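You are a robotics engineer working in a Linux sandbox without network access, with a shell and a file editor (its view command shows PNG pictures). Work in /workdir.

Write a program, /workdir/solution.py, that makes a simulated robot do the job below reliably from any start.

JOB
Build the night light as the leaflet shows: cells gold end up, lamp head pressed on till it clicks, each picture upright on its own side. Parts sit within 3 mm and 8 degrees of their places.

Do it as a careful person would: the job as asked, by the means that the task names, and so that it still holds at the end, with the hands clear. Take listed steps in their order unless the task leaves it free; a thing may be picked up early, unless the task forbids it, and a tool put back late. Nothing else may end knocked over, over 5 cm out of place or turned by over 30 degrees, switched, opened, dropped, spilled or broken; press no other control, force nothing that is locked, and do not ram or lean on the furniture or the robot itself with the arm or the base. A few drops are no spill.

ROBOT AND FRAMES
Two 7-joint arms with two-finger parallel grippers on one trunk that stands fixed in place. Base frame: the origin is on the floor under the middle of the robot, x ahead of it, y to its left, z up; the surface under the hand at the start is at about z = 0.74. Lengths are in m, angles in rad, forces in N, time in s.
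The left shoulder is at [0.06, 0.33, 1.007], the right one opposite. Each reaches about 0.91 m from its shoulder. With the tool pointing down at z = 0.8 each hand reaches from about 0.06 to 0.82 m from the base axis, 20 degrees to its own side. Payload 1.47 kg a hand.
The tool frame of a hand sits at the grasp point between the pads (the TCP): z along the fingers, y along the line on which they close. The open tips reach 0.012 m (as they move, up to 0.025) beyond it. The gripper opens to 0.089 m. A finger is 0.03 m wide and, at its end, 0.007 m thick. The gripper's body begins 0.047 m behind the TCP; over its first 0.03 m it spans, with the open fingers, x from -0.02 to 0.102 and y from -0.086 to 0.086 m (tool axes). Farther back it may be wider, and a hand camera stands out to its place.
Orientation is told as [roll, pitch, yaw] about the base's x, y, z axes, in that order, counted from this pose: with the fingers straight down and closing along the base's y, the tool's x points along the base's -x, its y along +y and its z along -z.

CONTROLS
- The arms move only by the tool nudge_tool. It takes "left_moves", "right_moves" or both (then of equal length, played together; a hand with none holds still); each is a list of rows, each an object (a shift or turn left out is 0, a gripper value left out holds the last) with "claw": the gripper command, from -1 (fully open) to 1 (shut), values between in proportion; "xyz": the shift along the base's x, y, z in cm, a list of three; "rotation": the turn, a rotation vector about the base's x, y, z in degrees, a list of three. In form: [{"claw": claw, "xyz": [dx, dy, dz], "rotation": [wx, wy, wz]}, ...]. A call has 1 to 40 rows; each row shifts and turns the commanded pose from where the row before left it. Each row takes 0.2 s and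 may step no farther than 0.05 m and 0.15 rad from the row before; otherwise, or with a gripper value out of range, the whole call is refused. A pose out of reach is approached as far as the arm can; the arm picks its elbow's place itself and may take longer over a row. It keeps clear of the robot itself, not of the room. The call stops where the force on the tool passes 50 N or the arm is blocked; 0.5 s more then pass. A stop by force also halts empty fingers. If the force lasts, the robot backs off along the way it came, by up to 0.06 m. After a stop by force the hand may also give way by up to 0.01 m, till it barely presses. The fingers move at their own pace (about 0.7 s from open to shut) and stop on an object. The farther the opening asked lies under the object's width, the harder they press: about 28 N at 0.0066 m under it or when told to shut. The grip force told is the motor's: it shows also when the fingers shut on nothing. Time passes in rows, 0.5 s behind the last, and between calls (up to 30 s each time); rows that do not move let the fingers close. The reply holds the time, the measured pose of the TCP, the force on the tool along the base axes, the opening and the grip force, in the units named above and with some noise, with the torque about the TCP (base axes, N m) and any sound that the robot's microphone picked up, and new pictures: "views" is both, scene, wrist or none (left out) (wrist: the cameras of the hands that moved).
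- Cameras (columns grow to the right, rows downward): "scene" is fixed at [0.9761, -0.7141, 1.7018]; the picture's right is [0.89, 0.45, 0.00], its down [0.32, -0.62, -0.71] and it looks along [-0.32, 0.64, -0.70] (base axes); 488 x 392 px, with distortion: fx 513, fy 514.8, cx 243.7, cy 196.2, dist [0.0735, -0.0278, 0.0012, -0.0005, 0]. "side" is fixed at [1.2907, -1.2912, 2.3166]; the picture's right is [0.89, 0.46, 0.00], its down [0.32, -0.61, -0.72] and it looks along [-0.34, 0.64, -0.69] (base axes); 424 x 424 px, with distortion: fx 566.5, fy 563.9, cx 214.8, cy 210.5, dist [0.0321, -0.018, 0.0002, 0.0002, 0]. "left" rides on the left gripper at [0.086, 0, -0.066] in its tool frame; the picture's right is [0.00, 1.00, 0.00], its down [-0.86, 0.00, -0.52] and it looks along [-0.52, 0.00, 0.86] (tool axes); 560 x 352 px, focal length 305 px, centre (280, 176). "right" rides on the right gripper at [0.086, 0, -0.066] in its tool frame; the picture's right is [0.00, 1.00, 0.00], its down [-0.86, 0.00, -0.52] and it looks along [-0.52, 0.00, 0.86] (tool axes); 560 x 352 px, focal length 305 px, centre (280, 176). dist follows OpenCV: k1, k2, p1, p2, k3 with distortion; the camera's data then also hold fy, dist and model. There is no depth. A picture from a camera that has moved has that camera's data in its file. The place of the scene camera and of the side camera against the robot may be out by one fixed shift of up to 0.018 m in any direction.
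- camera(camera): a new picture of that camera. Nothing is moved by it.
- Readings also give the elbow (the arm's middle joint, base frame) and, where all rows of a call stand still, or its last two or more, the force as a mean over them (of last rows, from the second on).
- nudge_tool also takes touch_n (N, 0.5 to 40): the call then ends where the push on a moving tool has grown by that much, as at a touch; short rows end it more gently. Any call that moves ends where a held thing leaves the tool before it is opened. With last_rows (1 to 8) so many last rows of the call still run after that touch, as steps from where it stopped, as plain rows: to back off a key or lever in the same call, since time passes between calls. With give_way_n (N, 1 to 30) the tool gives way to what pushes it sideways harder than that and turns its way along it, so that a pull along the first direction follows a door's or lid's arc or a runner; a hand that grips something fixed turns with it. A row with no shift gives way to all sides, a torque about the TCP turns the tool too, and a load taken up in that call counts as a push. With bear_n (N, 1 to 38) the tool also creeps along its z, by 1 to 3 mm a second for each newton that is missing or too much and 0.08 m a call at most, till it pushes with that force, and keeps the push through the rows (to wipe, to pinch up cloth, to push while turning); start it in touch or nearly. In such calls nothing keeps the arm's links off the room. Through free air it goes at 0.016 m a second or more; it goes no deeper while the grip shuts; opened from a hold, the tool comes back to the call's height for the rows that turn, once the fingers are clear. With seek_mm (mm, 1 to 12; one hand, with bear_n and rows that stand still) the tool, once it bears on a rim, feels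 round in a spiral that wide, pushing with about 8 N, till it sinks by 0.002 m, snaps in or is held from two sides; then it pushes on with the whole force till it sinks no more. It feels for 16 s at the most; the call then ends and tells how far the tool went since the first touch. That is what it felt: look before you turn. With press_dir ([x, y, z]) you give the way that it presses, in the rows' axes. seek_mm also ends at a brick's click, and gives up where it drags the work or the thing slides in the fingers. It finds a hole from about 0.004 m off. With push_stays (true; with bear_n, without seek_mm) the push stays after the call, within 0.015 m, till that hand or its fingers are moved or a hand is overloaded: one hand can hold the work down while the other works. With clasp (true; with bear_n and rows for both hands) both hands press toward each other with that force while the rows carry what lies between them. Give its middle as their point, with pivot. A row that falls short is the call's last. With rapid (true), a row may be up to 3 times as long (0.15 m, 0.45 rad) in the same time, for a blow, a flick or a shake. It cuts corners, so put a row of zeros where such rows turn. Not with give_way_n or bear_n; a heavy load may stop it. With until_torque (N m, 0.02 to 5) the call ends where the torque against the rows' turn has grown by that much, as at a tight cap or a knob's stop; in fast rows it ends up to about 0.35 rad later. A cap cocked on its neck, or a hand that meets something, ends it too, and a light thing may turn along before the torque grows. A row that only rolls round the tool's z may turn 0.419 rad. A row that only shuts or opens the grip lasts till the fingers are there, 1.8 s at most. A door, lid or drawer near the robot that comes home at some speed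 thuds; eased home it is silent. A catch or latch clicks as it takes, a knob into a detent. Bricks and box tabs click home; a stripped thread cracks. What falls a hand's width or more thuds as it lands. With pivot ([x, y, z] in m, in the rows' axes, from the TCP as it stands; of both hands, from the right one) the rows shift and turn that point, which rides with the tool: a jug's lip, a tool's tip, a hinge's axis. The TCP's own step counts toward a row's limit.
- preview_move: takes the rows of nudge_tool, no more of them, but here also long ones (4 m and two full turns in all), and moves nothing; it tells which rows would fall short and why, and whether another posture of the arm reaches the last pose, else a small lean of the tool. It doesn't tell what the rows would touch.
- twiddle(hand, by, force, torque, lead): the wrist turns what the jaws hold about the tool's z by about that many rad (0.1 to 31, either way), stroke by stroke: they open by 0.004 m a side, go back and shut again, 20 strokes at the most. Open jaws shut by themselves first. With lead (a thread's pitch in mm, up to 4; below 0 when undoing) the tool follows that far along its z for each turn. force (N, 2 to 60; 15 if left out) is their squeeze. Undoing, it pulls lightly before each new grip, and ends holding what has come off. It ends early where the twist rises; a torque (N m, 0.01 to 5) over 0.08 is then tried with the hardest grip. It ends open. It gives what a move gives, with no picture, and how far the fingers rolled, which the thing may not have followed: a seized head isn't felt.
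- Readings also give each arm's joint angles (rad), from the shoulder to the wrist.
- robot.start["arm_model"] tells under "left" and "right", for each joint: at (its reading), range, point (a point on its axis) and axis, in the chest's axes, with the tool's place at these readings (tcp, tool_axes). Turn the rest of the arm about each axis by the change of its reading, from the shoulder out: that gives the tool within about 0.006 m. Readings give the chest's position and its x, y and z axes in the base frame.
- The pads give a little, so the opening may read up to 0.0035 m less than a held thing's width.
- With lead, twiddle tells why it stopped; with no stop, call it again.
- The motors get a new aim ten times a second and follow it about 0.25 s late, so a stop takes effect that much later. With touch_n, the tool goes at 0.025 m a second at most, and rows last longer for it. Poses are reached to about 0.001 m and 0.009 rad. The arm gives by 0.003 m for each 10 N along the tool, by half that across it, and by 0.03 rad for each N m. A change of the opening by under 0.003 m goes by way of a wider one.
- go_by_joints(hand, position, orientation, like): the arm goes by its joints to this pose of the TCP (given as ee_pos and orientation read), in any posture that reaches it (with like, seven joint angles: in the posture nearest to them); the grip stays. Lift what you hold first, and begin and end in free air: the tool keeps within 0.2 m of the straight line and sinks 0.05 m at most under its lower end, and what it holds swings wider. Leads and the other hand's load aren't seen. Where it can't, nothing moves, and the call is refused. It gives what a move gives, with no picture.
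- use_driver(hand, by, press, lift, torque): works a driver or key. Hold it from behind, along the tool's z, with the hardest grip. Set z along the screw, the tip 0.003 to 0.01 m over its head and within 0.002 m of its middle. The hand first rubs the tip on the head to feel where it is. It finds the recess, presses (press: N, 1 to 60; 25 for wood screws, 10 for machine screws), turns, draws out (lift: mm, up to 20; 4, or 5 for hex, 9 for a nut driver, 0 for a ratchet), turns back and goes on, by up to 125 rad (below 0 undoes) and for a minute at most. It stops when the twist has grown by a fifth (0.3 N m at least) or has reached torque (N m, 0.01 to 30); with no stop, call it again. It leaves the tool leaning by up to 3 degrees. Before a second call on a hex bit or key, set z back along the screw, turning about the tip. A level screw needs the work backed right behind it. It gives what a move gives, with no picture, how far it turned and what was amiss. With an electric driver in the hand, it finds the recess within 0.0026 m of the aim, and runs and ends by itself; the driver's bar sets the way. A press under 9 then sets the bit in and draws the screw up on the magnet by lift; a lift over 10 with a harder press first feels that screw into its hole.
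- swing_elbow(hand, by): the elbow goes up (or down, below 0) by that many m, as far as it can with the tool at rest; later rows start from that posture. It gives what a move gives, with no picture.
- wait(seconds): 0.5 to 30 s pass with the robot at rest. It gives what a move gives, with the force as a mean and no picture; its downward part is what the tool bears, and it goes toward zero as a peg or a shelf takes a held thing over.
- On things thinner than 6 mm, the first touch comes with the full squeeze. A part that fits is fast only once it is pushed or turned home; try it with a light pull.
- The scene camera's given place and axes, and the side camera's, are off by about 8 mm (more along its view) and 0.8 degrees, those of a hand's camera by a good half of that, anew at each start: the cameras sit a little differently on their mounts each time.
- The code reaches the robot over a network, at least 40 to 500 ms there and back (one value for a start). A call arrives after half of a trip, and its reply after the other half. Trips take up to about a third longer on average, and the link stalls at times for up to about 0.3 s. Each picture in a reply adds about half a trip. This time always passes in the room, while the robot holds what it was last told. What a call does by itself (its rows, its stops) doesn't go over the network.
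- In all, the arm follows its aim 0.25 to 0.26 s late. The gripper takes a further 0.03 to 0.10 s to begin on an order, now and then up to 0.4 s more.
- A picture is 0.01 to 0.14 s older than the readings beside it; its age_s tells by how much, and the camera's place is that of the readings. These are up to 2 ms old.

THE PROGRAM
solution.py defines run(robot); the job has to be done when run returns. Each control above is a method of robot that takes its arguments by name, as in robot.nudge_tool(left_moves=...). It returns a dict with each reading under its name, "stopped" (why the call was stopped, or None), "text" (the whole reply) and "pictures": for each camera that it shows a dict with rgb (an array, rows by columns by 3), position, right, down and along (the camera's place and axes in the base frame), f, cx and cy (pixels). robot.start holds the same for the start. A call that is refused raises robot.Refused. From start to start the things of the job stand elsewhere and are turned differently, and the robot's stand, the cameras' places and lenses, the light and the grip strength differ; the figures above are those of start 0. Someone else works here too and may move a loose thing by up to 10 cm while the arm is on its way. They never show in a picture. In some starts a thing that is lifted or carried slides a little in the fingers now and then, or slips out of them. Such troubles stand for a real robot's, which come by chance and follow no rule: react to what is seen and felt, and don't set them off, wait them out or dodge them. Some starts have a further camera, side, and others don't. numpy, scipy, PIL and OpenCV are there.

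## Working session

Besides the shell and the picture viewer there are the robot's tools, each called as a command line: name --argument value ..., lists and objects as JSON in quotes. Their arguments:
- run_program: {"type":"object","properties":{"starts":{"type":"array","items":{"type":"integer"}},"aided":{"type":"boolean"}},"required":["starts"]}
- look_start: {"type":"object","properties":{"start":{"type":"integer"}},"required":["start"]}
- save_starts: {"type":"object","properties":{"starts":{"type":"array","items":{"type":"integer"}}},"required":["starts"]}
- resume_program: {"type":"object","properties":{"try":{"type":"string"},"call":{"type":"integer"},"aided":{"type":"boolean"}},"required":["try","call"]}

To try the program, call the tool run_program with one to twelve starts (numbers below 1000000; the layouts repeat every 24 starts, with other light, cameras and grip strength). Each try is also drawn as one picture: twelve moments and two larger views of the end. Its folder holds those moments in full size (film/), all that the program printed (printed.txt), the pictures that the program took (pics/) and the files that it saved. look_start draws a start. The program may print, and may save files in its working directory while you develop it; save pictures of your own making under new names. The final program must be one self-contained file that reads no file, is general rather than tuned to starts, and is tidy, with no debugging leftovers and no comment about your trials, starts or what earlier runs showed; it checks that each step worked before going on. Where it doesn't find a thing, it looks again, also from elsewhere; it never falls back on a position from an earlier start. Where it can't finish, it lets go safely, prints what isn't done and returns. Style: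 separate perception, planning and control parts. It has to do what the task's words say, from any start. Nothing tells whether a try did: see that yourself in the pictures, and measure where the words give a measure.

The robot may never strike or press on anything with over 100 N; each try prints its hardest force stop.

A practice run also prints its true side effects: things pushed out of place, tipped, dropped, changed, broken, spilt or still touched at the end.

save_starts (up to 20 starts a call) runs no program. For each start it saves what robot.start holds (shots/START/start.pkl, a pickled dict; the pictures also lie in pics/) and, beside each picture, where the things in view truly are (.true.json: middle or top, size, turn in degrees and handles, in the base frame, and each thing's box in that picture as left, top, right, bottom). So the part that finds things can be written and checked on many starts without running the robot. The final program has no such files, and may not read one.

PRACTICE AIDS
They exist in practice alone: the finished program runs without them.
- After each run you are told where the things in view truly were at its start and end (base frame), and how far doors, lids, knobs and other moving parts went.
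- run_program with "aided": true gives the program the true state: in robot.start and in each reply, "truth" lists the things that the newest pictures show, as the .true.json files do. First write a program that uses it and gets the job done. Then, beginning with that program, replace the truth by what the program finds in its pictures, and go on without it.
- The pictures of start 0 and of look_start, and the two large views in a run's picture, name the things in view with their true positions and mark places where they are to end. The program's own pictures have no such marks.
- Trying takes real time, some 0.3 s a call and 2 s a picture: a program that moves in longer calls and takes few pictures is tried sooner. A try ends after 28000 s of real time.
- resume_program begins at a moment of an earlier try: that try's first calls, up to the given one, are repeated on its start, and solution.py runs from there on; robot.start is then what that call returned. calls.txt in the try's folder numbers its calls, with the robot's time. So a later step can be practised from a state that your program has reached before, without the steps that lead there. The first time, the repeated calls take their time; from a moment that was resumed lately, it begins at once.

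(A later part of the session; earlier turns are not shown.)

run_program --starts '[191,192,193,194,195,196,197,198,199,200,201,202]'

```text
start 191: the program ran to its end; ended at 516 s after 284 calls; force stops 0; side effects: none; picture: runs/026_start191/film.png
truly, at the start (base frame, m): night light base middle [0.637, -0.015, 0.759], turned -94.0 degrees; battery cell middle [0.675, 0.235, 0.77], turned -102.0 degrees; battery cell middle [0.663, 0.177, 0.77], turned -102.0 degrees; grooved post middle [0.729, 0.224, 0.812], turned -102.0 degrees; grooved post middle [0.716, 0.165, 0.812], turned -102.0 degrees; grooved post middle [0.783, 0.213, 0.812], turned 168.0 degrees; grooved post middle [0.77, 0.154, 0.812], turned -12.0 degrees; cat panel middle [0.725, -0.177, 0.8], turned -101.0 degrees; moon panel middle [0.647, -0.162, 0.8], turned -101.0 degrees; cloud panel middle [0.765, -0.185, 0.8], turned -101.0 degrees; star panel middle [0.686, -0.169, 0.8], turned -101.0 degrees; top frame middle [0.542, 0.177, 0.745], turned -92.0 degrees; lantern roof middle [0.521, -0.195, 0.764], turned 128.0 degrees; lamp head middle [0.501, -0.055, 0.771], turned -117.0 degrees; panel holder middle [0.705, -0.174, 0.755], turned -101.0 degrees; headboard slat middle [0.825, -0.48, 0.799], turned -90.0 degrees
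truly, at the end (base frame, m): night light base middle [0.638, -0.015, 0.759], turned -94.0 degrees; battery cell middle [0.642, -0.006, 0.784], turned 146.0 degrees; battery cell middle [0.641, -0.023, 0.784], turned 101.0 degrees; grooved post middle [0.691, 0.029, 0.813], turned 176.0 degrees; grooved post middle [0.597, 0.036, 0.813], turned -94.0 degrees; grooved post middle [0.685, -0.065, 0.813], turned 86.0 degrees; grooved post middle [0.591, -0.058, 0.813], turned -4.0 degrees; cat panel middle [0.594, -0.01, 0.814], turned -94.0 degrees; moon panel middle [0.638, -0.062, 0.814], turned 176.0 degrees; cloud panel middle [0.688, -0.017, 0.814], turned -94.0 degrees; star panel middle [0.644, 0.033, 0.814], turned 176.0 degrees; top frame middle [0.64, -0.015, 0.876], turned -94.0 degrees; lantern roof middle [0.641, -0.015, 0.896], turned 176.0 degrees; lamp head middle [0.641, -0.015, 0.802], turned -105.0 degrees
The night light is built.

start 192: the program ran to its end; ended at 600 s after 300 calls; force stops 0; side effects: none; picture: runs/026_start192/film.png
truly, at the start (base frame, m): night light base middle [0.587, 0.014, 0.759], turned -21.0 degrees; battery cell middle [0.443, 0.188, 0.77], turned -42.0 degrees; battery cell middle [0.488, 0.148, 0.77], turned -42.0 degrees; grooved post middle [0.48, 0.229, 0.812], turned -42.0 degrees; grooved post middle [0.524, 0.189, 0.812], turned -42.0 degrees; grooved post middle [0.516, 0.27, 0.812], turned -132.0 degrees; grooved post middle [0.561, 0.23, 0.812], turned 48.0 degrees; cat panel middle [0.766, -0.031, 0.8], turned -50.0 degrees; moon panel middle [0.704, -0.082, 0.8], turned -50.0 degrees; cloud panel middle [0.796, -0.005, 0.8], turned -50.0 degrees; star panel middle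 [0.735, -0.056, 0.8], turned -50.0 degrees; top frame middle [0.363, 0.071, 0.745], turned -65.0 degrees; lantern roof middle [0.633, -0.223, 0.764], turned -111.0 degrees; lamp head middle [0.499, -0.129, 0.771], turned 116.0 degrees; post holder middle [0.502, 0.208, 0.749], turned -42.0 degrees
truly, at the end (base frame, m): night light base middle [0.586, 0.014, 0.759], turned -21.0 degrees; battery cell middle [0.579, 0.021, 0.784], turned 84.0 degrees; battery cell middle [0.595, 0.014, 0.784], turned 99.0 degrees; grooved post middle [0.559, 0.078, 0.813], turned -111.0 degrees; grooved post middle [0.525, -0.01, 0.813], turned -20.0 degrees; grooved post middle [0.647, 0.044, 0.813], turned 159.0 degrees; grooved post middle [0.613, -0.044, 0.813], turned 69.0 degrees; cat panel middle [0.57, -0.027, 0.814], turned -21.0 degrees; moon panel middle [0.63, 0.0, 0.814], turned 69.0 degrees; cloud panel middle [0.603, 0.061, 0.814], turned -21.0 degrees; star panel middle [0.543, 0.034, 0.814], turned -111.0 degrees; top frame middle [0.587, 0.016, 0.876], turned -21.0 degrees; lantern roof middle [0.587, 0.017, 0.896], turned -112.0 degrees; lamp head middle [0.587, 0.017, 0.802], turned 125.0 degrees
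The night light is built.

start 193: the program ran to its end; ended at 569 s after 301 calls; force stops 0; side effects: none; picture: runs/026_start193/film.png
truly, at the start (base frame, m): night light base middle [0.518, 0.052, 0.759], turned -42.0 degrees; battery cell middle [0.422, 0.204, 0.77], turned -38.0 degrees; battery cell middle [0.47, 0.167, 0.77], turned -38.0 degrees; grooved post middle [0.456, 0.247, 0.812], turned -38.0 degrees; grooved post middle [0.504, 0.21, 0.812], turned -38.0 degrees; grooved post middle [0.49, 0.291, 0.812], turned -128.0 degrees; grooved post middle [0.537, 0.254, 0.812], turned 52.0 degrees; cat panel middle [0.69, -0.023, 0.8], turned -24.0 degrees; moon panel middle [0.657, -0.096, 0.8], turned -24.0 degrees; cloud panel middle [0.706, 0.013, 0.8], turned -24.0 degrees; star panel middle [0.673, -0.059, 0.8], turned -24.0 degrees; top frame middle [0.314, 0.127, 0.745], turned -41.0 degrees; lantern roof middle [0.603, -0.202, 0.764], turned -101.0 degrees; lamp head middle [0.385, -0.029, 0.771], turned -163.0 degrees; post holder middle [0.48, 0.228, 0.749], turned -38.0 degrees; panel holder middle [0.682, -0.042, 0.755], turned -24.0 degrees
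truly, at the end (base frame, m): night light base middle [0.519, 0.051, 0.759], turned -42.0 degrees; battery cell middle [0.514, 0.059, 0.784], turned -162.0 degrees; battery cell middle [0.527, 0.048, 0.784], turned 33.0 degrees; grooved post middle [0.517, 0.12, 0.813], turned -133.0 degrees; grooved post middle [0.454, 0.051, 0.813], turned -42.0 degrees; grooved post middle [0.587, 0.057, 0.813], turned 138.0 degrees; grooved post middle [0.524, -0.012, 0.813], turned 48.0 degrees; cat panel middle [0.488, 0.019, 0.814], turned -42.0 degrees; moon panel middle [0.556, 0.022, 0.814], turned 48.0 degrees; cloud panel middle [0.552, 0.089, 0.814], turned -42.0 degrees; star panel middle [0.485, 0.086, 0.814], turned 48.0 degrees; top frame middle [0.52, 0.053, 0.876], turned -42.0 degrees; lantern roof middle [0.519, 0.054, 0.896], turned -42.0 degrees; lamp head middle [0.521, 0.054, 0.802], turned -145.0 degrees; post holder middle [0.48, 0.228, 0.749], turned -38.0 degrees
The night light is built.

start 194: the program ran to its end; ended at 525 s after 285 calls; force stops 0; side effects: none; picture: runs/026_start194/film.png
truly, at the start (base frame, m): night light base middle [0.549, 0.004, 0.759], turned -50.0 degrees; battery cell middle [0.42, 0.184, 0.77], turned -40.0 degrees; battery cell middle [0.466, 0.146, 0.77], turned -40.0 degrees; grooved post middle [0.455, 0.226, 0.812], turned -40.0 degrees; grooved post middle [0.501, 0.188, 0.812], turned -40.0 degrees; grooved post middle [0.49, 0.269, 0.812], turned -130.0 degrees; grooved post middle [0.536, 0.23, 0.812], turned 50.0 degrees; cat panel middle [0.734, -0.026, 0.8], turned -37.0 degrees; moon panel middle [0.686, -0.09, 0.8], turned -37.0 degrees; cloud panel middle [0.758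, 0.006, 0.8], turned -37.0 degrees; star panel middle [0.71, -0.058, 0.8], turned -37.0 degrees; top frame middle [0.362, 0.091, 0.745], turned -47.0 degrees; lantern roof middle [0.644, -0.213, 0.764], turned 62.0 degrees; lamp head middle [0.405, -0.036, 0.771], turned -78.0 degrees; post holder middle [0.478, 0.206, 0.749], turned -40.0 degrees
truly, at the end (base frame, m): night light base middle [0.548, 0.004, 0.759], turned -50.0 degrees; battery cell middle [0.545, 0.013, 0.784], turned 85.0 degrees; battery cell middle [0.556, -0.001, 0.784], turned 25.0 degrees; grooved post middle [0.556, 0.073, 0.813], turned -140.0 degrees; grooved post middle [0.484, 0.013, 0.813], turned -50.0 degrees; grooved post middle [0.617, 0.0, 0.813], turned 129.0 degrees; grooved post middle [0.544, -0.06, 0.813], turned 40.0 degrees; cat panel middle [0.514, -0.024, 0.814], turned -50.0 degrees; moon panel middle [0.58, -0.029, 0.814], turned 39.0 degrees; cloud panel middle [0.586, 0.036, 0.814], turned -51.0 degrees; star panel middle [0.52, 0.044, 0.814], turned 40.0 degrees; top frame middle [0.55, 0.005, 0.875], turned -51.0 degrees; lantern roof middle [0.55, 0.006, 0.896], turned 130.0 degrees; lamp head middle [0.55, 0.006, 0.802], turned -68.0 degrees; post holder middle [0.478, 0.206, 0.749], turned -40.0 degrees
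The night light is built.

start 195: the program ran to its end; ended at 532 s after 279 calls; force stops 0; side effects: none; picture: runs/026_start195/film.png
truly, at the start (base frame, m): night light base middle [0.591, 0.03, 0.759], turned -51.0 degrees; battery cell middle [0.437, 0.138, 0.77], turned -35.0 degrees; battery cell middle [0.486, 0.103, 0.77], turned -35.0 degrees; grooved post middle [0.469, 0.183, 0.812], turned -35.0 degrees; grooved post middle [0.518, 0.148, 0.812], turned -35.0 degrees; grooved post middle [0.501, 0.228, 0.812], turned -125.0 degrees; grooved post middle [0.55, 0.193, 0.812], turned 55.0 degrees; cat panel middle [0.758, -0.023, 0.8], turned -53.0 degrees; moon panel middle [0.694, -0.071, 0.8], turned -53.0 degrees; cloud panel middle [0.79, 0.001, 0.8], turned -53.0 degrees; star panel middle [0.726, -0.047, 0.8], turned -53.0 degrees; top frame middle [0.344, 0.058, 0.745], turned -30.0 degrees; lantern roof middle [0.758, -0.207, 0.764], turned -54.0 degrees; lamp head middle [0.491, -0.11, 0.771], turned 37.0 degrees; post holder middle [0.494, 0.164, 0.749], turned -35.0 degrees; panel holder middle [0.742, -0.036, 0.755], turned -53.0 degrees
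truly, at the end (base frame, m): night light base middle [0.591, 0.03, 0.759], turned -51.0 degrees; battery cell middle [0.588, 0.039, 0.784], turned -171.0 degrees; battery cell middle [0.599, 0.026, 0.784], turned 23.0 degrees; grooved post middle [0.526, 0.04, 0.813], turned -51.0 degrees; grooved post middle [0.585, -0.033, 0.813], turned 39.0 degrees; grooved post middle [0.6, 0.099, 0.813], turned -141.0 degrees; grooved post middle [0.659, 0.026, 0.813], turned 129.0 degrees; cat panel middle [0.556, 0.004, 0.814], turned -51.0 degrees; moon panel middle [0.622, -0.003, 0.814], turned 39.0 degrees; cloud panel middle [0.629, 0.062, 0.814], turned -51.0 degrees; star panel middle [0.562, 0.07, 0.814], turned 39.0 degrees; top frame middle [0.593, 0.032, 0.875], turned -51.0 degrees; lantern roof middle [0.592, 0.034, 0.896], turned -51.0 degrees; lamp head middle [0.593, 0.033, 0.802], turned 46.0 degrees
The night light is built.

start 196: the program ran to its end; ended at 503 s after 282 calls; force stops 0; side effects: none; picture: runs/026_start196/film.png
truly, at the start (base frame, m): night light base middle [0.518, 0.052, 0.759], turned -60.0 degrees; battery cell middle [0.396, 0.188, 0.77], turned -46.0 degrees; battery cell middle [0.437, 0.145, 0.77], turned -46.0 degrees; grooved post middle [0.435, 0.226, 0.812], turned -46.0 degrees; grooved post middle [0.477, 0.183, 0.812], turned -46.0 degrees; grooved post middle [0.475, 0.264, 0.812], turned -136.0 degrees; grooved post middle [0.517, 0.221, 0.812], turned 44.0 degrees; cat panel middle [0.697, -0.011, 0.8], turned -32.0 degrees; moon panel middle [0.654, -0.079, 0.8], turned -32.0 degrees; cloud panel middle [0.718, 0.023, 0.8], turned -32.0 degrees; star panel middle [0.676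, -0.045, 0.8], turned -32.0 degrees; top frame middle [0.317, 0.078, 0.745], turned -38.0 degrees; lantern roof middle [0.571, -0.209, 0.764], turned -141.0 degrees; lamp head middle [0.454, -0.074, 0.771], turned -43.0 degrees; post holder middle [0.456, 0.203, 0.749], turned -46.0 degrees; panel holder middle [0.686, -0.029, 0.755], turned -32.0 degrees
truly, at the end (base frame, m): night light base middle [0.517, 0.052, 0.759], turned -60.0 degrees; battery cell middle [0.515, 0.062, 0.784], turned 45.0 degrees; battery cell middle [0.523, 0.046, 0.784], turned 16.0 degrees; grooved post middle [0.536, 0.119, 0.813], turned -150.0 degrees; grooved post middle [0.454, 0.071, 0.813], turned -59.0 degrees; grooved post middle [0.584, 0.037, 0.813], turned 120.0 degrees; grooved post middle [0.502, -0.01, 0.813], turned 30.0 degrees; cat panel middle [0.478, 0.031, 0.814], turned -60.0 degrees; moon panel middle [0.543, 0.014, 0.814], turned 30.0 degrees; cloud panel middle [0.56, 0.078, 0.814], turned -59.0 degrees; star panel middle [0.496, 0.096, 0.814], turned 30.0 degrees; top frame middle [0.519, 0.052, 0.875], turned -60.0 degrees; lantern roof middle [0.519, 0.053, 0.896], turned -150.0 degrees; lamp head middle [0.519, 0.054, 0.802], turned -28.0 degrees; post holder middle [0.456, 0.203, 0.749], turned -46.0 degrees
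The night light is built.

start 197: the program ran to its end; ended at 1591 s after 681 calls; force stops 0; side effects: none; picture: runs/026_start197/film.png
truly, at the start (base frame, m): night light base middle [0.555, 0.063, 0.759], turned -62.0 degrees; battery cell middle [0.422, 0.199, 0.77], turned -43.0 degrees; battery cell middle [0.467, 0.158, 0.77], turned -43.0 degrees; grooved post middle [0.46, 0.239, 0.812], turned -43.0 degrees; grooved post middle [0.504, 0.198, 0.812], turned -43.0 degrees; grooved post middle [0.497, 0.279, 0.812], turned -133.0 degrees; grooved post middle [0.541, 0.239, 0.812], turned 47.0 degrees; cat panel middle [0.733, 0.012, 0.8], turned -46.0 degrees; moon panel middle [0.675, -0.044, 0.8], turned -46.0 degrees; cloud panel middle [0.762, 0.04, 0.8], turned -46.0 degrees; star panel middle [0.704, -0.016, 0.8], turned -46.0 degrees; top frame middle [0.331, 0.097, 0.745], turned -27.0 degrees; lantern roof middle [0.645, -0.163, 0.764], turned -153.0 degrees; lamp head middle [0.409, -0.062, 0.771], turned -22.0 degrees; post holder middle [0.482, 0.217, 0.749], turned -43.0 degrees; panel holder middle [0.718, -0.003, 0.755], turned -46.0 degrees
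truly, at the end (base frame, m): night light base middle [0.555, 0.063, 0.759], turned -62.0 degrees; battery cell middle [0.562, 0.058, 0.784], turned 160.0 degrees; battery cell middle [0.553, 0.073, 0.784], turned 88.0 degrees; grooved post middle [0.577, 0.129, 0.813], turned -152.0 degrees; grooved post middle [0.494, 0.085, 0.813], turned -62.0 degrees; grooved post middle [0.621, 0.047, 0.813], turned 118.0 degrees; grooved post middle [0.538, 0.002, 0.813], turned 29.0 degrees; cat panel middle [0.517, 0.043, 0.814], turned -62.0 degrees; moon panel middle [0.58, 0.024, 0.814], turned 29.0 degrees; cloud panel middle [0.599, 0.088, 0.814], turned -62.0 degrees; star panel middle [0.536, 0.107, 0.814], turned 28.0 degrees; top frame middle [0.557, 0.064, 0.876], turned -61.0 degrees; lantern roof middle [0.557, 0.065, 0.896], turned -152.0 degrees; lamp head middle [0.558, 0.065, 0.802], turned -10.0 degrees; post holder middle [0.482, 0.217, 0.749], turned -43.0 degrees
The night light is built.

start 198: the program ran to its end; ended at 496 s after 289 calls; force stops 0; side effects: none; picture: runs/026_start198/film.png
truly, at the start (base frame, m): night light base middle [0.567, 0.047, 0.759], turned -39.0 degrees; battery cell middle [0.428, 0.188, 0.77], turned -47.0 degrees; battery cell middle [0.469, 0.144, 0.77], turned -47.0 degrees; grooved post middle [0.468, 0.226, 0.812], turned -47.0 degrees; grooved post middle [0.509, 0.182, 0.812], turned -47.0 degrees; grooved post middle [0.509, 0.263, 0.812], turned -137.0 degrees; grooved post middle [0.549, 0.219, 0.812], turned 43.0 degrees; cat panel middle [0.769, -0.033, 0.8], turned -52.0 degrees; moon panel middle [0.705, -0.082, 0.8], turned -52.0 degrees; cloud panel middle [0.8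, -0.008, 0.8], turned -52.0 degrees; star panel middle [0.737, -0.057, 0.8], turned -52.0 degrees; top frame middle [0.371, 0.051, 0.745], turned -45.0 degrees; lantern roof middle [0.603, -0.195, 0.764], turned 135.0 degrees; lamp head middle [0.452, -0.115, 0.771], turned -25.0 degrees; post holder middle [0.489, 0.203, 0.749], turned -47.0 degrees; night light leaflet middle [0.755, 0.268, 0.873], turned -39.0 degrees
truly, at the end (base frame, m): night light base middle [0.567, 0.047, 0.759], turned -39.0 degrees; battery cell middle [0.561, 0.055, 0.784], turned 54.0 degrees; battery cell middle [0.574, 0.044, 0.784], turned 81.0 degrees; grooved post middle [0.561, 0.116, 0.813], turned -130.0 degrees; grooved post middle [0.502, 0.043, 0.813], turned -40.0 degrees; grooved post middle [0.634, 0.056, 0.813], turned 141.0 degrees; grooved post middle [0.574, -0.017, 0.813], turned 51.0 degrees; cat panel middle [0.538, 0.013, 0.814], turned -40.0 degrees; moon panel middle [0.604, 0.019, 0.814], turned 51.0 degrees; cloud panel middle [0.597, 0.085, 0.814], turned -40.0 degrees; star panel middle [0.531, 0.079, 0.814], turned 51.0 degrees; top frame middle [0.567, 0.048, 0.875], turned -39.0 degrees; lantern roof middle [0.567, 0.048, 0.896], turned 141.0 degrees; lamp head middle [0.568, 0.049, 0.802], turned -16.0 degrees; post holder middle [0.489, 0.203, 0.749], turned -47.0 degrees
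The night light is built.

start 199: the program ran to its end; ended at 635 s after 302 calls; force stops 0; side effects: none; picture: runs/026_start199/film.png
truly, at the start (base frame, m): night light base middle [0.538, -0.01, 0.759], turned -73.0 degrees; battery cell middle [0.588, 0.226, 0.77], turned -101.0 degrees; battery cell middle [0.576, 0.168, 0.77], turned -101.0 degrees; grooved post middle [0.642, 0.215, 0.812], turned -101.0 degrees; grooved post middle [0.63, 0.157, 0.812], turned -101.0 degrees; grooved post middle [0.695, 0.204, 0.812], turned 169.0 degrees; grooved post middle [0.684, 0.146, 0.812], turned -11.0 degrees; cat panel middle [0.639, -0.162, 0.8], turned -88.0 degrees; moon panel middle [0.559, -0.165, 0.8], turned -88.0 degrees; cloud panel middle [0.679, -0.161, 0.8], turned -88.0 degrees; star panel middle [0.599, -0.164, 0.8], turned -88.0 degrees; top frame middle [0.449, 0.192, 0.745], turned -83.0 degrees; lantern roof middle [0.452, -0.192, 0.764], turned -104.0 degrees; lamp head middle [0.399, -0.064, 0.771], turned 124.0 degrees; panel holder middle [0.618, -0.164, 0.755], turned -88.0 degrees
truly, at the end (base frame, m): night light base middle [0.536, -0.009, 0.759], turned -73.0 degrees; battery cell middle [0.536, 0.001, 0.784], turned 107.0 degrees; battery cell middle [0.541, -0.016, 0.784], turned 47.0 degrees; grooved post middle [0.479, 0.024, 0.813], turned -73.0 degrees; grooved post middle [0.569, 0.051, 0.813], turned -163.0 degrees; grooved post middle [0.597, -0.038, 0.813], turned 106.0 degrees; grooved post middle [0.507, -0.065, 0.813], turned 17.0 degrees; cat panel middle [0.493, -0.02, 0.814], turned -73.0 degrees; moon panel middle [0.553, -0.052, 0.814], turned -163.0 degrees; cloud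 panel middle [0.583, 0.006, 0.814], turned -73.0 degrees; star panel middle [0.525, 0.038, 0.814], turned -163.0 degrees; top frame middle [0.538, -0.008, 0.875], turned -73.0 degrees; lantern roof middle [0.537, -0.007, 0.896], turned -73.0 degrees; lamp head middle [0.538, -0.007, 0.802], turned 141.0 degrees
The night light is built.

start 200: the program ran to its end; ended at 711 s after 344 calls; force stops 0; side effects: none; picture: runs/026_start200/film.png
truly, at the start (base frame, m): night light base middle [0.599, -0.018, 0.759], turned -26.0 degrees; battery cell middle [0.434, 0.146, 0.77], turned -45.0 degrees; battery cell middle [0.476, 0.104, 0.77], turned -45.0 degrees; grooved post middle [0.473, 0.185, 0.812], turned -45.0 degrees; grooved post middle [0.515, 0.143, 0.812], turned -45.0 degrees; grooved post middle [0.512, 0.224, 0.812], turned -135.0 degrees; grooved post middle [0.554, 0.181, 0.812], turned 45.0 degrees; cat panel middle [0.785, -0.114, 0.8], turned -37.0 degrees; moon panel middle [0.737, -0.178, 0.8], turned -37.0 degrees; cloud panel middle [0.809, -0.082, 0.8], turned -37.0 degrees; star panel middle [0.761, -0.146, 0.8], turned -37.0 degrees; top frame middle [0.396, 0.035, 0.745], turned -41.0 degrees; lantern roof middle [0.66, -0.263, 0.764], turned 83.0 degrees; lamp head middle [0.461, -0.12, 0.771], turned -29.0 degrees; post holder middle [0.494, 0.163, 0.749], turned -45.0 degrees
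truly, at the end (base frame, m): night light base middle [0.597, -0.018, 0.759], turned -25.0 degrees; battery cell middle [0.589, -0.011, 0.784], turned -146.0 degrees; battery cell middle [0.605, -0.018, 0.784], turned 110.0 degrees; grooved post middle [0.574, 0.048, 0.813], turned -115.0 degrees; grooved post middle [0.534, -0.038, 0.813], turned -25.0 degrees; grooved post middle [0.66, 0.007, 0.813], turned 154.0 degrees; grooved post middle [0.619, -0.078, 0.813], turned 65.0 degrees; cat panel middle [0.576, -0.058, 0.814], turned -25.0 degrees; moon panel middle [0.639, -0.035, 0.814], turned 65.0 degrees; cloud panel middle [0.617, 0.027, 0.814], turned -25.0 degrees; star panel middle [0.555, 0.006, 0.814], turned 65.0 degrees; top frame middle [0.598, -0.016, 0.875], turned -25.0 degrees; lantern roof middle [0.597, -0.015, 0.896], turned 65.0 degrees; lamp head middle [0.597, -0.015, 0.802], turned -5.0 degrees
The night light is built.

start 201: the program ran to its end; ended at 617 s after 325 calls; force stops 0; side effects: none; picture: runs/026_start201/film.png
truly, at the start (base frame, m): night light base middle [0.599, 0.037, 0.759], turned -38.0 degrees; battery cell middle [0.424, 0.177, 0.77], turned -59.0 degrees; battery cell middle [0.455, 0.126, 0.77], turned -59.0 degrees; grooved post middle [0.471, 0.205, 0.812], turned -59.0 degrees; grooved post middle [0.502, 0.154, 0.812], turned -59.0 degrees; grooved post middle [0.519, 0.233, 0.812], turned -149.0 degrees; grooved post middle [0.549, 0.182, 0.812], turned 31.0 degrees; cat panel middle [0.749, -0.026, 0.8], turned -44.0 degrees; moon panel middle [0.693, -0.083, 0.8], turned -44.0 degrees; cloud panel middle [0.777, 0.003, 0.8], turned -44.0 degrees; star panel middle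 [0.721, -0.054, 0.8], turned -44.0 degrees; top frame middle [0.41, 0.004, 0.745], turned -38.0 degrees; lantern roof middle [0.557, -0.154, 0.764], turned -80.0 degrees; lamp head middle [0.744, -0.192, 0.771], turned -160.0 degrees; post holder middle [0.486, 0.178, 0.749], turned -59.0 degrees; night light leaflet middle [0.809, 0.214, 0.873], turned -48.0 degrees
truly, at the end (base frame, m): night light base middle [0.598, 0.037, 0.759], turned -38.0 degrees; battery cell middle [0.592, 0.045, 0.784], turned 82.0 degrees; battery cell middle [0.606, 0.035, 0.784], turned 82.0 degrees; grooved post middle [0.591, 0.106, 0.813], turned -125.0 degrees; grooved post middle [0.532, 0.032, 0.813], turned -38.0 degrees; grooved post middle [0.665, 0.048, 0.813], turned 142.0 degrees; grooved post middle [0.607, -0.026, 0.813], turned 53.0 degrees; cat panel middle [0.569, 0.004, 0.814], turned -38.0 degrees; moon panel middle [0.636, 0.011, 0.814], turned 52.0 degrees; cloud panel middle [0.627, 0.077, 0.814], turned -38.0 degrees; star panel middle [0.562, 0.069, 0.814], turned 51.0 degrees; top frame middle [0.599, 0.039, 0.876], turned -38.0 degrees; lantern roof middle [0.598, 0.04, 0.896], turned -38.0 degrees; lamp head middle [0.599, 0.04, 0.802], turned -108.0 degrees
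The night light is built.

start 202: the program ran to its end; ended at 523 s after 305 calls; force stops 0; side effects: none; picture: runs/026_start202/film.png
truly, at the start (base frame, m): night light base middle [0.502, 0.071, 0.759], turned -21.0 degrees; battery cell middle [0.388, 0.242, 0.77], turned -50.0 degrees; battery cell middle [0.427, 0.196, 0.77], turned -50.0 degrees; grooved post middle [0.43, 0.277, 0.812], turned -50.0 degrees; grooved post middle [0.469, 0.231, 0.812], turned -50.0 degrees; grooved post middle [0.472, 0.313, 0.812], turned -140.0 degrees; grooved post middle [0.511, 0.267, 0.812], turned 40.0 degrees; cat panel middle [0.693, 0.016, 0.8], turned -53.0 degrees; moon panel middle [0.629, -0.032, 0.8], turned -53.0 degrees; cloud panel middle [0.725, 0.04, 0.8], turned -53.0 degrees; star panel middle [0.661, -0.008, 0.8], turned -53.0 degrees; top frame middle [0.306, 0.116, 0.745], turned -58.0 degrees; lantern roof middle [0.662, -0.224, 0.764], turned -53.0 degrees; lamp head middle [0.376, 0.0, 0.771], turned 80.0 degrees; post holder middle [0.449, 0.253, 0.749], turned -50.0 degrees; night light leaflet middle [0.725, 0.296, 0.873], turned -45.0 degrees
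truly, at the end (base frame, m): night light base middle [0.502, 0.071, 0.759], turned -21.0 degrees; battery cell middle [0.511, 0.07, 0.784], turned 144.0 degrees; battery cell middle [0.494, 0.077, 0.784], turned -82.0 degrees; grooved post middle [0.475, 0.135, 0.813], turned -111.0 degrees; grooved post middle [0.441, 0.047, 0.813], turned -20.0 degrees; grooved post middle [0.563, 0.101, 0.813], turned 159.0 degrees; grooved post middle [0.529, 0.013, 0.813], turned 68.0 degrees; cat panel middle [0.486, 0.03, 0.814], turned -22.0 degrees; moon panel middle [0.546, 0.057, 0.814], turned -111.0 degrees; cloud panel middle [0.519, 0.118, 0.814], turned -22.0 degrees; star panel middle [0.457, 0.091, 0.814], turned 69.0 degrees; top frame middle [0.503, 0.073, 0.875], turned -21.0 degrees; lantern roof middle [0.503, 0.074, 0.896], turned -21.0 degrees; lamp head middle [0.502, 0.074, 0.802], turned 74.0 degrees; post holder middle [0.449, 0.253, 0.749], turned -50.0 degrees
The night light is built.
```

```bash
cd /workdir; cat runs/026_start197/printed.txt; ls runs/026_start197; grep -n -i -E "thud|left the|slip|heard" runs/026_start197/calls.txt | head -30; head -c 1500 runs/026_start197/calls.txt
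```

```text
The night light is built.
calls.txt
film
film.png
pics
printed.txt
solution.py
1 1.0 s nudge_tool
2 2.9 s nudge_tool
3 6.9 s go_by_joints
4 10.7 s go_by_joints
5 11.6 s nudge_tool
6 14.0 s go_by_joints
7 15.6 s nudge_tool
8 17.7 s go_by_joints
9 19.9 s go_by_joints
10 20.9 s nudge_tool
11 22.5 s go_by_joints
12 23.4 s nudge_tool
13 29.0 s go_by_joints
14 29.9 s nudge_tool
15 32.9 s go_by_joints
16 33.7 s nudge_tool
17 36.8 s go_by_joints
18 37.7 s nudge_tool
19 40.3 s go_by_joints
20 43.7 s go_by_joints
21 45.3 s nudge_tool
22 48.3 s go_by_joints
23 49.2 s nudge_tool
24 52.3 s go_by_joints
25 53.1 s nudge_tool
26 54.3 s nudge_tool
27 59.3 s go_by_joints
28 60.1 s nudge_tool
29 63.2 s go_by_joints
30 64.1 s nudge_tool
31 67.1 s go_by_joints
32 68.0 s nudge_tool
33 83.0 s go_by_joints
34 83.9 s nudge_tool
35 85.0 s nudge_tool
36 86.5 s nudge_tool
37 87.4 s nudge_tool
38 89.9 s nudge_tool
39 91.0 s nudge_tool
40 92.7 s nudge_tool
41 93.5 s nudge_tool
42 95.0 s nudge_tool
43 98.1 s go_by_joints
44 99.0 s go_by_joints
45 102.2 s go_by_joints
46 103.6 s nudge_tool
47 104.5 s nudge_tool
48 107.5 s go_by_joints
49 108.4 s nudge_tool
50 111.2 s go_by_joints
51 112.1 s nudge_tool
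52 115.0 s go_by_joints
53 115.8 s nudge_tool
54 122.3 s go_by_joints
55 123.2 s nudge_tool
56 126.3 s go_by_joints
57 127.2 s nudge_tool
58 130.2 s go_by_joints
59 131.1 s nudge_tool
60 136.6 s go_by_joints
61 137.4 s nudge_tool
62 140.5 s go_by_joints
63 141.3 s nudge_tool
64 144.4 s go_by_joints
65 145.2 s nudge_tool
66 150.6 s go_by_joints
67 151.6 s nudge_tool
68 154.3 s go_by_joint
```

View /workdir/runs/026_start197/film.png

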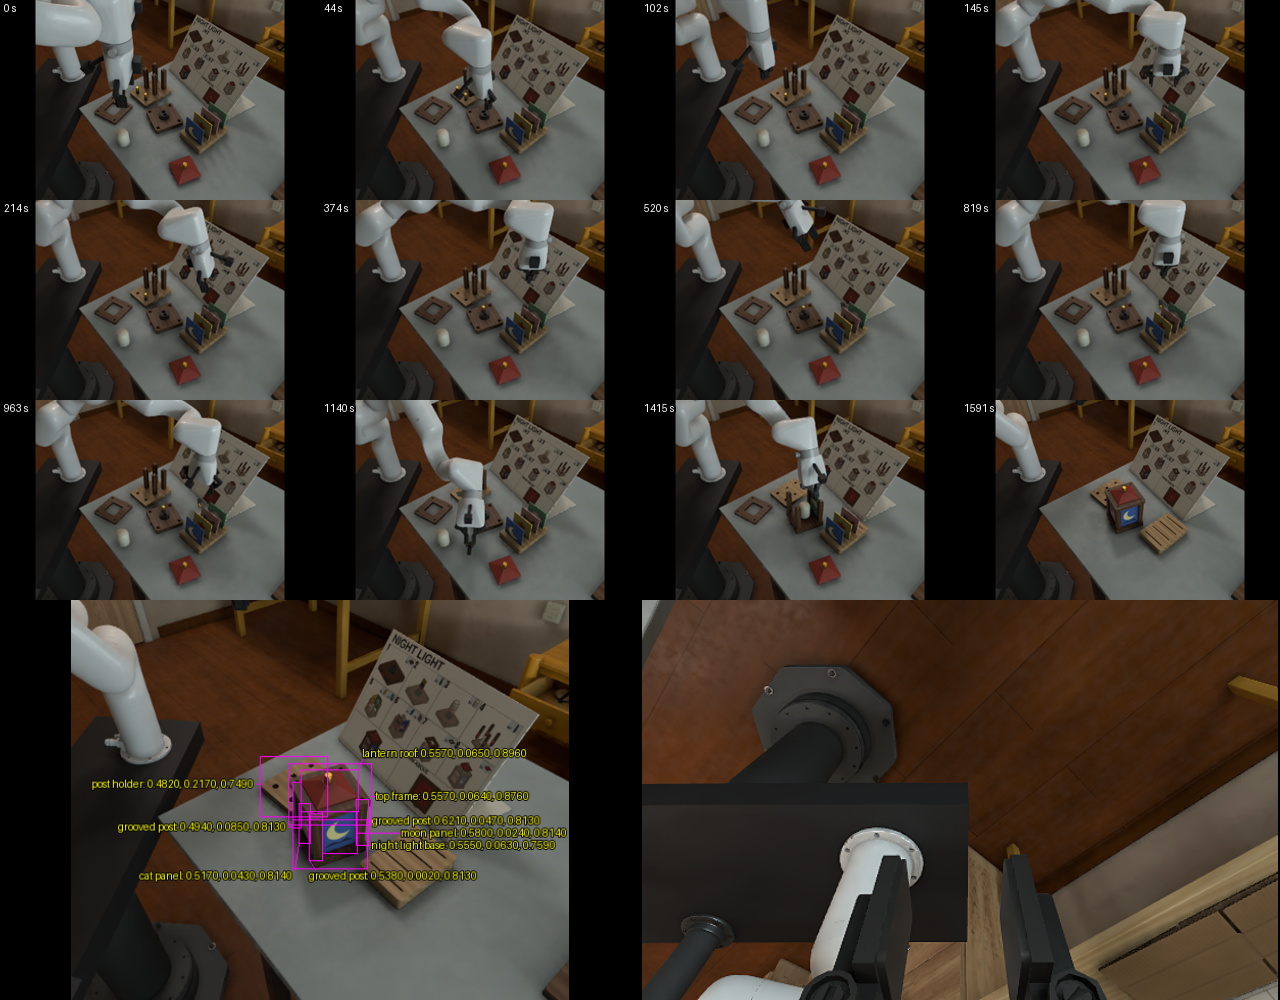

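```bash
cd /workdir && ls runs/026_start197/film; ls runs/026_start197/pics | wc -l; ls runs/026_start197/pics | head -80 | tr '\n' ' '; cat tmp/m4.py; wc -l src/*
```

```text
00_0s.png
01_44s.png
02_102s.png
03_145s.png
04_214s.png
05_374s.png
06_520s.png
07_819s.png
08_963s.png
09_1140s.png
10_1415s.png
11_1591s.png
446
000_left.json 000_left.png 000_right.json 000_right.png 000_scene.json 000_scene.png 000_side.json 000_side.png 006_left.json 006_left.png 009_left.json 009_left.png 013_right.json 013_right.png 015_right.json 015_right.png 018_right.json 018_right.png 020_right.json 020_right.png 023_right.json 023_right.png 027_left.json 027_left.png 029_left.json 029_left.png 032_left.json 032_left.png 037_left.json 037_left.png 039_left.json 039_left.png 042_left.json 042_left.png 045_left.json 045_left.png 048_left.json 048_left.png 053_left.json 053_left.png 061_left.json 061_left.png 063_left.json 063_left.png 066_left.json 066_left.png 069_left.json 069_left.png 072_left.json 072_left.png 074_left.json 074_left.png 077_left.json 077_left.png 079_left.json 079_left.png 082_left.json 082_left.png 084_left.json 084_left.png 087_left.json 087_left.png 090_left.json 090_left.png 092_left.json 092_left.png 094_left.json 094_left.png 097_left.json 097_left.png 099_left.json 099_left.png 101_left.json 101_left.png 104_left.json 104_left.png 106_left.json 106_left.png 109_left.json 109_left.png import sys,cv2,numpy as np
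fs=sys.argv[2:]; cols=int(sys.argv[1])
ims=[cv2.imread(f) for f in fs]
w=1800//cols
ims=[cv2.resize(i,(w,int(i.shape[0]*w/i.shape[1])),interpolation=cv2.INTER_AREA) for i in ims]
h=max(i.shape[0] for i in ims)
ims=[np.pad(i,((0,h-i.shape[0]),(0,0),(0,0))) for i in ims]
while len(ims)%cols: ims.append(np.zeros_like(ims[0]))
cv2.imwrite('/workdir/tmp/m.png',np.vstack([np.hstack(ims[i:i+cols]) for i in range(0,len(ims),cols)]))
   101 src/a_head.py
   412 src/b_kit.py
   689 src/c_see.py
    81 src/d_arm.py
   270 src/e_plan.py
   240 src/e_z_next.py
   159 src/f_hand.py
   212 src/g_move.py
   241 src/h_job.py
    12 src/i_run.py
  2417 total
```

```bash
cd /workdir && cat src/h_job.py
```

```text
# ----------------------------------------------------------------------------
# Control: the job
# ----------------------------------------------------------------------------

class Job(Workplace):
    """Carries out the planner's moves and checks each of them."""

    # Handling a part

    def pick(self, hand, part, grasp):
        tips, up = Z * finger_reach(grasp.width), way_up(part.pose @ grasp.local)
        self.go(hand, shifted(part.pose @ grasp.local, up * APPROACH), watch=part.root)
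        hand.set_opening(grasp.opening)
        view = hand.look()
        self.follow(view, part.root)
        show(self, view, "pick")
        target = part.pose @ grasp.local
        hand.trim(shifted(target, up * APPROACH), tips, min(1.2 * MM, (grasp.opening - grasp.width) / 6))
        hand.rise((target - hand.tool)[:3, 3] @ up, up=up, touch_n=4)
        reached = hand.tool[2, 3] < target[2, 3] + 4 * MM
        if reached:
            hand.trim(target, tips, 1.0 * MM)
        if not (reached and hand.grip(part, grasp.width)):
            self.let_go(hand, grasp)
            self.planner.tried.append(target[:3, 3])
            part.lose()
            raise Setback(f"the fingers missed the {part.name}")
        log("gripped", hand.gap, part.local[:3, 3] * 1000, inverse(grasp.local)[:3, 3] * 1000)
        hand.rise(self.planner.lift_for(hand, up), up=up)
        self.measure_held(hand, hand.look())

    def measure_held(self, hand, view):
        before = hand.held.pose  # dev
        self.eyes.in_hand(view, hand.held, hand.pads)
        log("in hand", (inverse(before) @ hand.held.pose)[:3, 3] * 1000, np.degrees(turn_vector((inverse(before) @ hand.held.pose)[:3, :3])), self.eyes.support([view], hand.held))
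        show(self, view, "held")

    def let_go(self, hand, grasp):
        hand.release(grasp.opening)
        hand.rise(APPROACH, 8 * MM, up=way_up(hand.tool))

    def deliver(self, hand, grasp, holder, place):
        """Brings the held part to a place of a holder, or to a pose on the table, and checks that it is there."""
        part = hand.held
        if holder:
            hand.sounds = ""
            height = self.put(hand, grasp, holder, place)
            if part is self.kit.lamp and "snap" not in hand.sounds:
                self.press_home(part, height)
            self.inspect(hand, part, abs(height) < 4 * MM and hand.active and part.last_seen is None)
            return
        self.go(hand, shifted(place @ inverse(part.local), Z * 0.025))
        self.measure_held(hand, hand.look())
        hand.trim(shifted(place @ inverse(part.local), Z * 0.025), part.local[:3, 3], 2 * MM)
        hand.rise(-0.025 - OVERSHOOT, 1.5 * MM, touch_n=2)
        self.let_go(hand, grasp)
        part.pose = place
        self.planner.tried.append(np.r_[part.middle[:2], TABLE])
        self.examine(part)

    def put(self, hand, grasp, holder, place):
        """Brings the held part into a place of a holder and lets go of it. Returns how far it stood too high."""
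        part, poses, misses = hand.held, place @ symmetries(hand.held.shape), []
        for _ in range(4):
            _, k = self.planner.stance(hand, self.planner.obstacles(), grasp, part, holder, poses)
            if k is None:
                raise Setback(f"the place of the {part.name} is out of reach")
            try:
                seated = holder.pose @ poses[k] @ inverse(part.local)
                self.go(hand, shifted(seated, Z * self.planner.fit_for(part, holder).hover), watch=holder)
                while len(misses) < 9:
                    height = self.insert(hand, self.planner.short_for(grasp, holder), holder, poses[k], misses)
                    if height is not None:
                        self.let_go(hand, grasp)
                        part.attach(holder, poses[k])
                        return height
                break
            except Moved:
                continue
        raise Setback(f"the {part.name} does not go into its place")

    def insert(self, hand, short, holder, place, misses):
        """One try, down to short of the seat. Returns how far the part ended over that; None if it met the rim."""
        part, view = hand.held, hand.look()
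        self.follow(view, holder)
        self.measure_held(hand, view)
        fit, seated = self.planner.fit_for(part, holder), holder.pose @ place

        def error():
            return (part.pose - seated)[:3, 3]

        aim = next_aim(misses, fit.play) + Z * fit.hover
        hand.trim(shifted(seated @ inverse(part.local), aim), part.local[:3, 3])
        log("  aim", aim * 1000, error() * 1000, np.degrees(turn_vector(part.pose[:3, :3] @ seated[:3, :3].T)))
        hand.lower(error()[2], fit.entry, short or -OVERSHOOT, fit.touch)
        log("  down", error() * 1000, hand.push)
        if fit.entry - fit.safe > error()[2] > short + 3 * MM:
            hand.lower(error()[2], fit.entry, short or -OVERSHOOT, fit.force)
            log("  more", error() * 1000, hand.push)
        landed = error()
        if landed[2] < fit.entry - fit.safe and not short:
            hand.ease()
            self.measure_held(hand, hand.look())
            log("  seen", error() * 1000)
        if error()[2] < fit.entry - fit.safe:
            return error()[2] - short
        log("  MISS")
        misses.append(landed)
        hand.rise(fit.hover - error()[2])
        return None

    def inspect(self, hand, part, close_look):
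        """Checks that a part sits in its place, and presses it home if it stands too high."""
        holder, place = part.parent, part.local
        views = [hand.look()] if close_look else []
        for _ in range(4):
            part.local = place
            views = views or self.look_around(hand, apply(part.pose, PRESS_POINTS[part.kind] * MM))
            self.eyes.refit(views, holder)
            height, support = self.eyes.height_in_place(views, part)
            log("placed", height * 1000, support, len(views))
            for view in views[:2]: show(self, view, "after")
            if part.kind == "post" and not close_look and self.eyes.find_grooves(views, part):
                part.attach(None, part.pose)
                raise Setback("the post's grooves face the wrong way")
            if support > IN_PLACE and height < 2 * MM:
                part.local = place
                return
            if not close_look:
                if support < IN_PLACE:
                    break
                self.press_home(part, height)
            views, close_look = [], False
        part.lose()
        raise Setback(f"the {part.name} does not sit in its place")

    def press_home(self, part, height):
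        """Presses on a part with shut fingers."""
        plan = self.planner.plan_pressing(part)
        if plan is None:
            raise Setback(f"the {part.name} can't be pressed home")
        hand, target = plan
        hand.set_opening(0)
        self.go(hand, shifted(target, Z * 0.02))
        hand.rise(-0.045 - height, 1.5 * MM, touch_n=FITS[part.kind].force + 8)
        hand.rise(0.03)

    def drag(self, part, hand, start, shift):
        """Presses lightly on a part with shut fingers and draws it along."""
        log("== drag", part.name, hand.name, np.degrees(tool_angles(start)), start[:3, 3], shift)
        hand.set_opening(0)
        self.go(hand, shifted(start, Z * 0.025))
        hand.rise(-0.03, 1.5 * MM, touch_n=3)
        count = int(norm(shift) / (2.5 * MM)) + 1
        hand.send([{"xyz": (shift * 100 / count).tolist()}] * count, bear_n=4, press_dir=[0, 0, -1])
        hand.rise(0.03)
        self.planner.tried.append(apply(start, Z * finger_reach(0)))
        part.pose = shifted(part.pose, shift * min(norm(shift) / 0.03, 1))
        self.examine(part)

    def set_aside(self, hand):
        """Sets the held part down wherever that can be done."""
        plan = self.planner.plan_setting_down(hand)
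        if plan is None:
            raise Setback(f"there is no place to set the {hand.held.name} down")
        self.deliver(hand, hand.grasp, *plan)

    # The whole job

    def move_one_of(self, parts, stopover=False):
        move = self.planner.choose(parts, stopover)
        if move is None:
            for part in parts:      # if one is nearly in its place, the next step shows whether that will do
                self.eyes.settle(part, 8 * MM)
            raise Setback(f"no grasp reaches both the {parts[0].name} and its place")
        if isinstance(move, Drag):
            self.drag(*move)
            return
        part, turned, hand, grasp, holder, place = move
        log("==", part.name, hand.name, np.degrees(tool_angles(grasp.local)), grasp.width, holder and holder.name, place[:3, 3], place[:3, 2])
        part.pose, hand.grasp = part.pose @ turned, grasp
        self.pick(hand, part, grasp)
        self.deliver(hand, grasp, holder, place)
        truth_log(self, part.name)

    def relieve_knocked(self):
        """Takes away what has fallen against other parts, and sees whether those have sprung back."""
        for fallen in set(self.knocked.values()):
            if fallen.parent is None:
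                self.move_one_of([fallen], stopover=True)
        while self.knocked:
            part, _ = self.knocked.popitem()
            if part.pose is not None and self.kit.shut_in(part):
                self.eyes.settle(part, 20 * MM)
            elif part.pose is not None:
                self.examine(part)

    def advance(self):
        """Makes the next move."""
        for hand in self.hands:
            if hand.held:
                self.set_aside(hand)
        lost = [part for part in self.kit.parts if part.pose is None]
        if self.kit.area is None:
            self.survey()
        elif lost:
            self.recover(lost[0])
        elif self.knocked:
            self.relieve_knocked()
        else:
            self.move_one_of(self.kit.missing()[0])

    def build(self):
        """Works through the leaflet till it is done or the moves stop bringing it further."""
        fewest, moves = len(self.kit.parts), 0
        while self.kit.missing() or self.knocked:
            left = sum(map(len, self.kit.missing()))
            fewest, moves = min(fewest, left), 1 if left < fewest else moves + 1
            try:
                self.advance()
            except Setback:
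                log("SETBACK", sys.exc_info()[1])
                if moves >= 22:
                    raise
            if moves > 28:
                raise Setback("the moves bring it no further")

    def clear_hands(self):
        """Sets down what the hands still hold and takes them out of the way."""
        def drop_gently(hand):
            hand.rise(TABLE - hand.tool[2, 3], touch_n=2)
            self.let_go(hand, hand.grasp)

        for hand in sorted(self.hands, key=lambda hand: not hand.active):
            for way_out in (self.set_aside, drop_gently):
                with contextlib.suppress(Setback, self.robot.Refused):
                    if hand.held:
                        way_out(hand)
            with contextlib.suppress(Setback, self.robot.Refused):
                self.park(hand)
```

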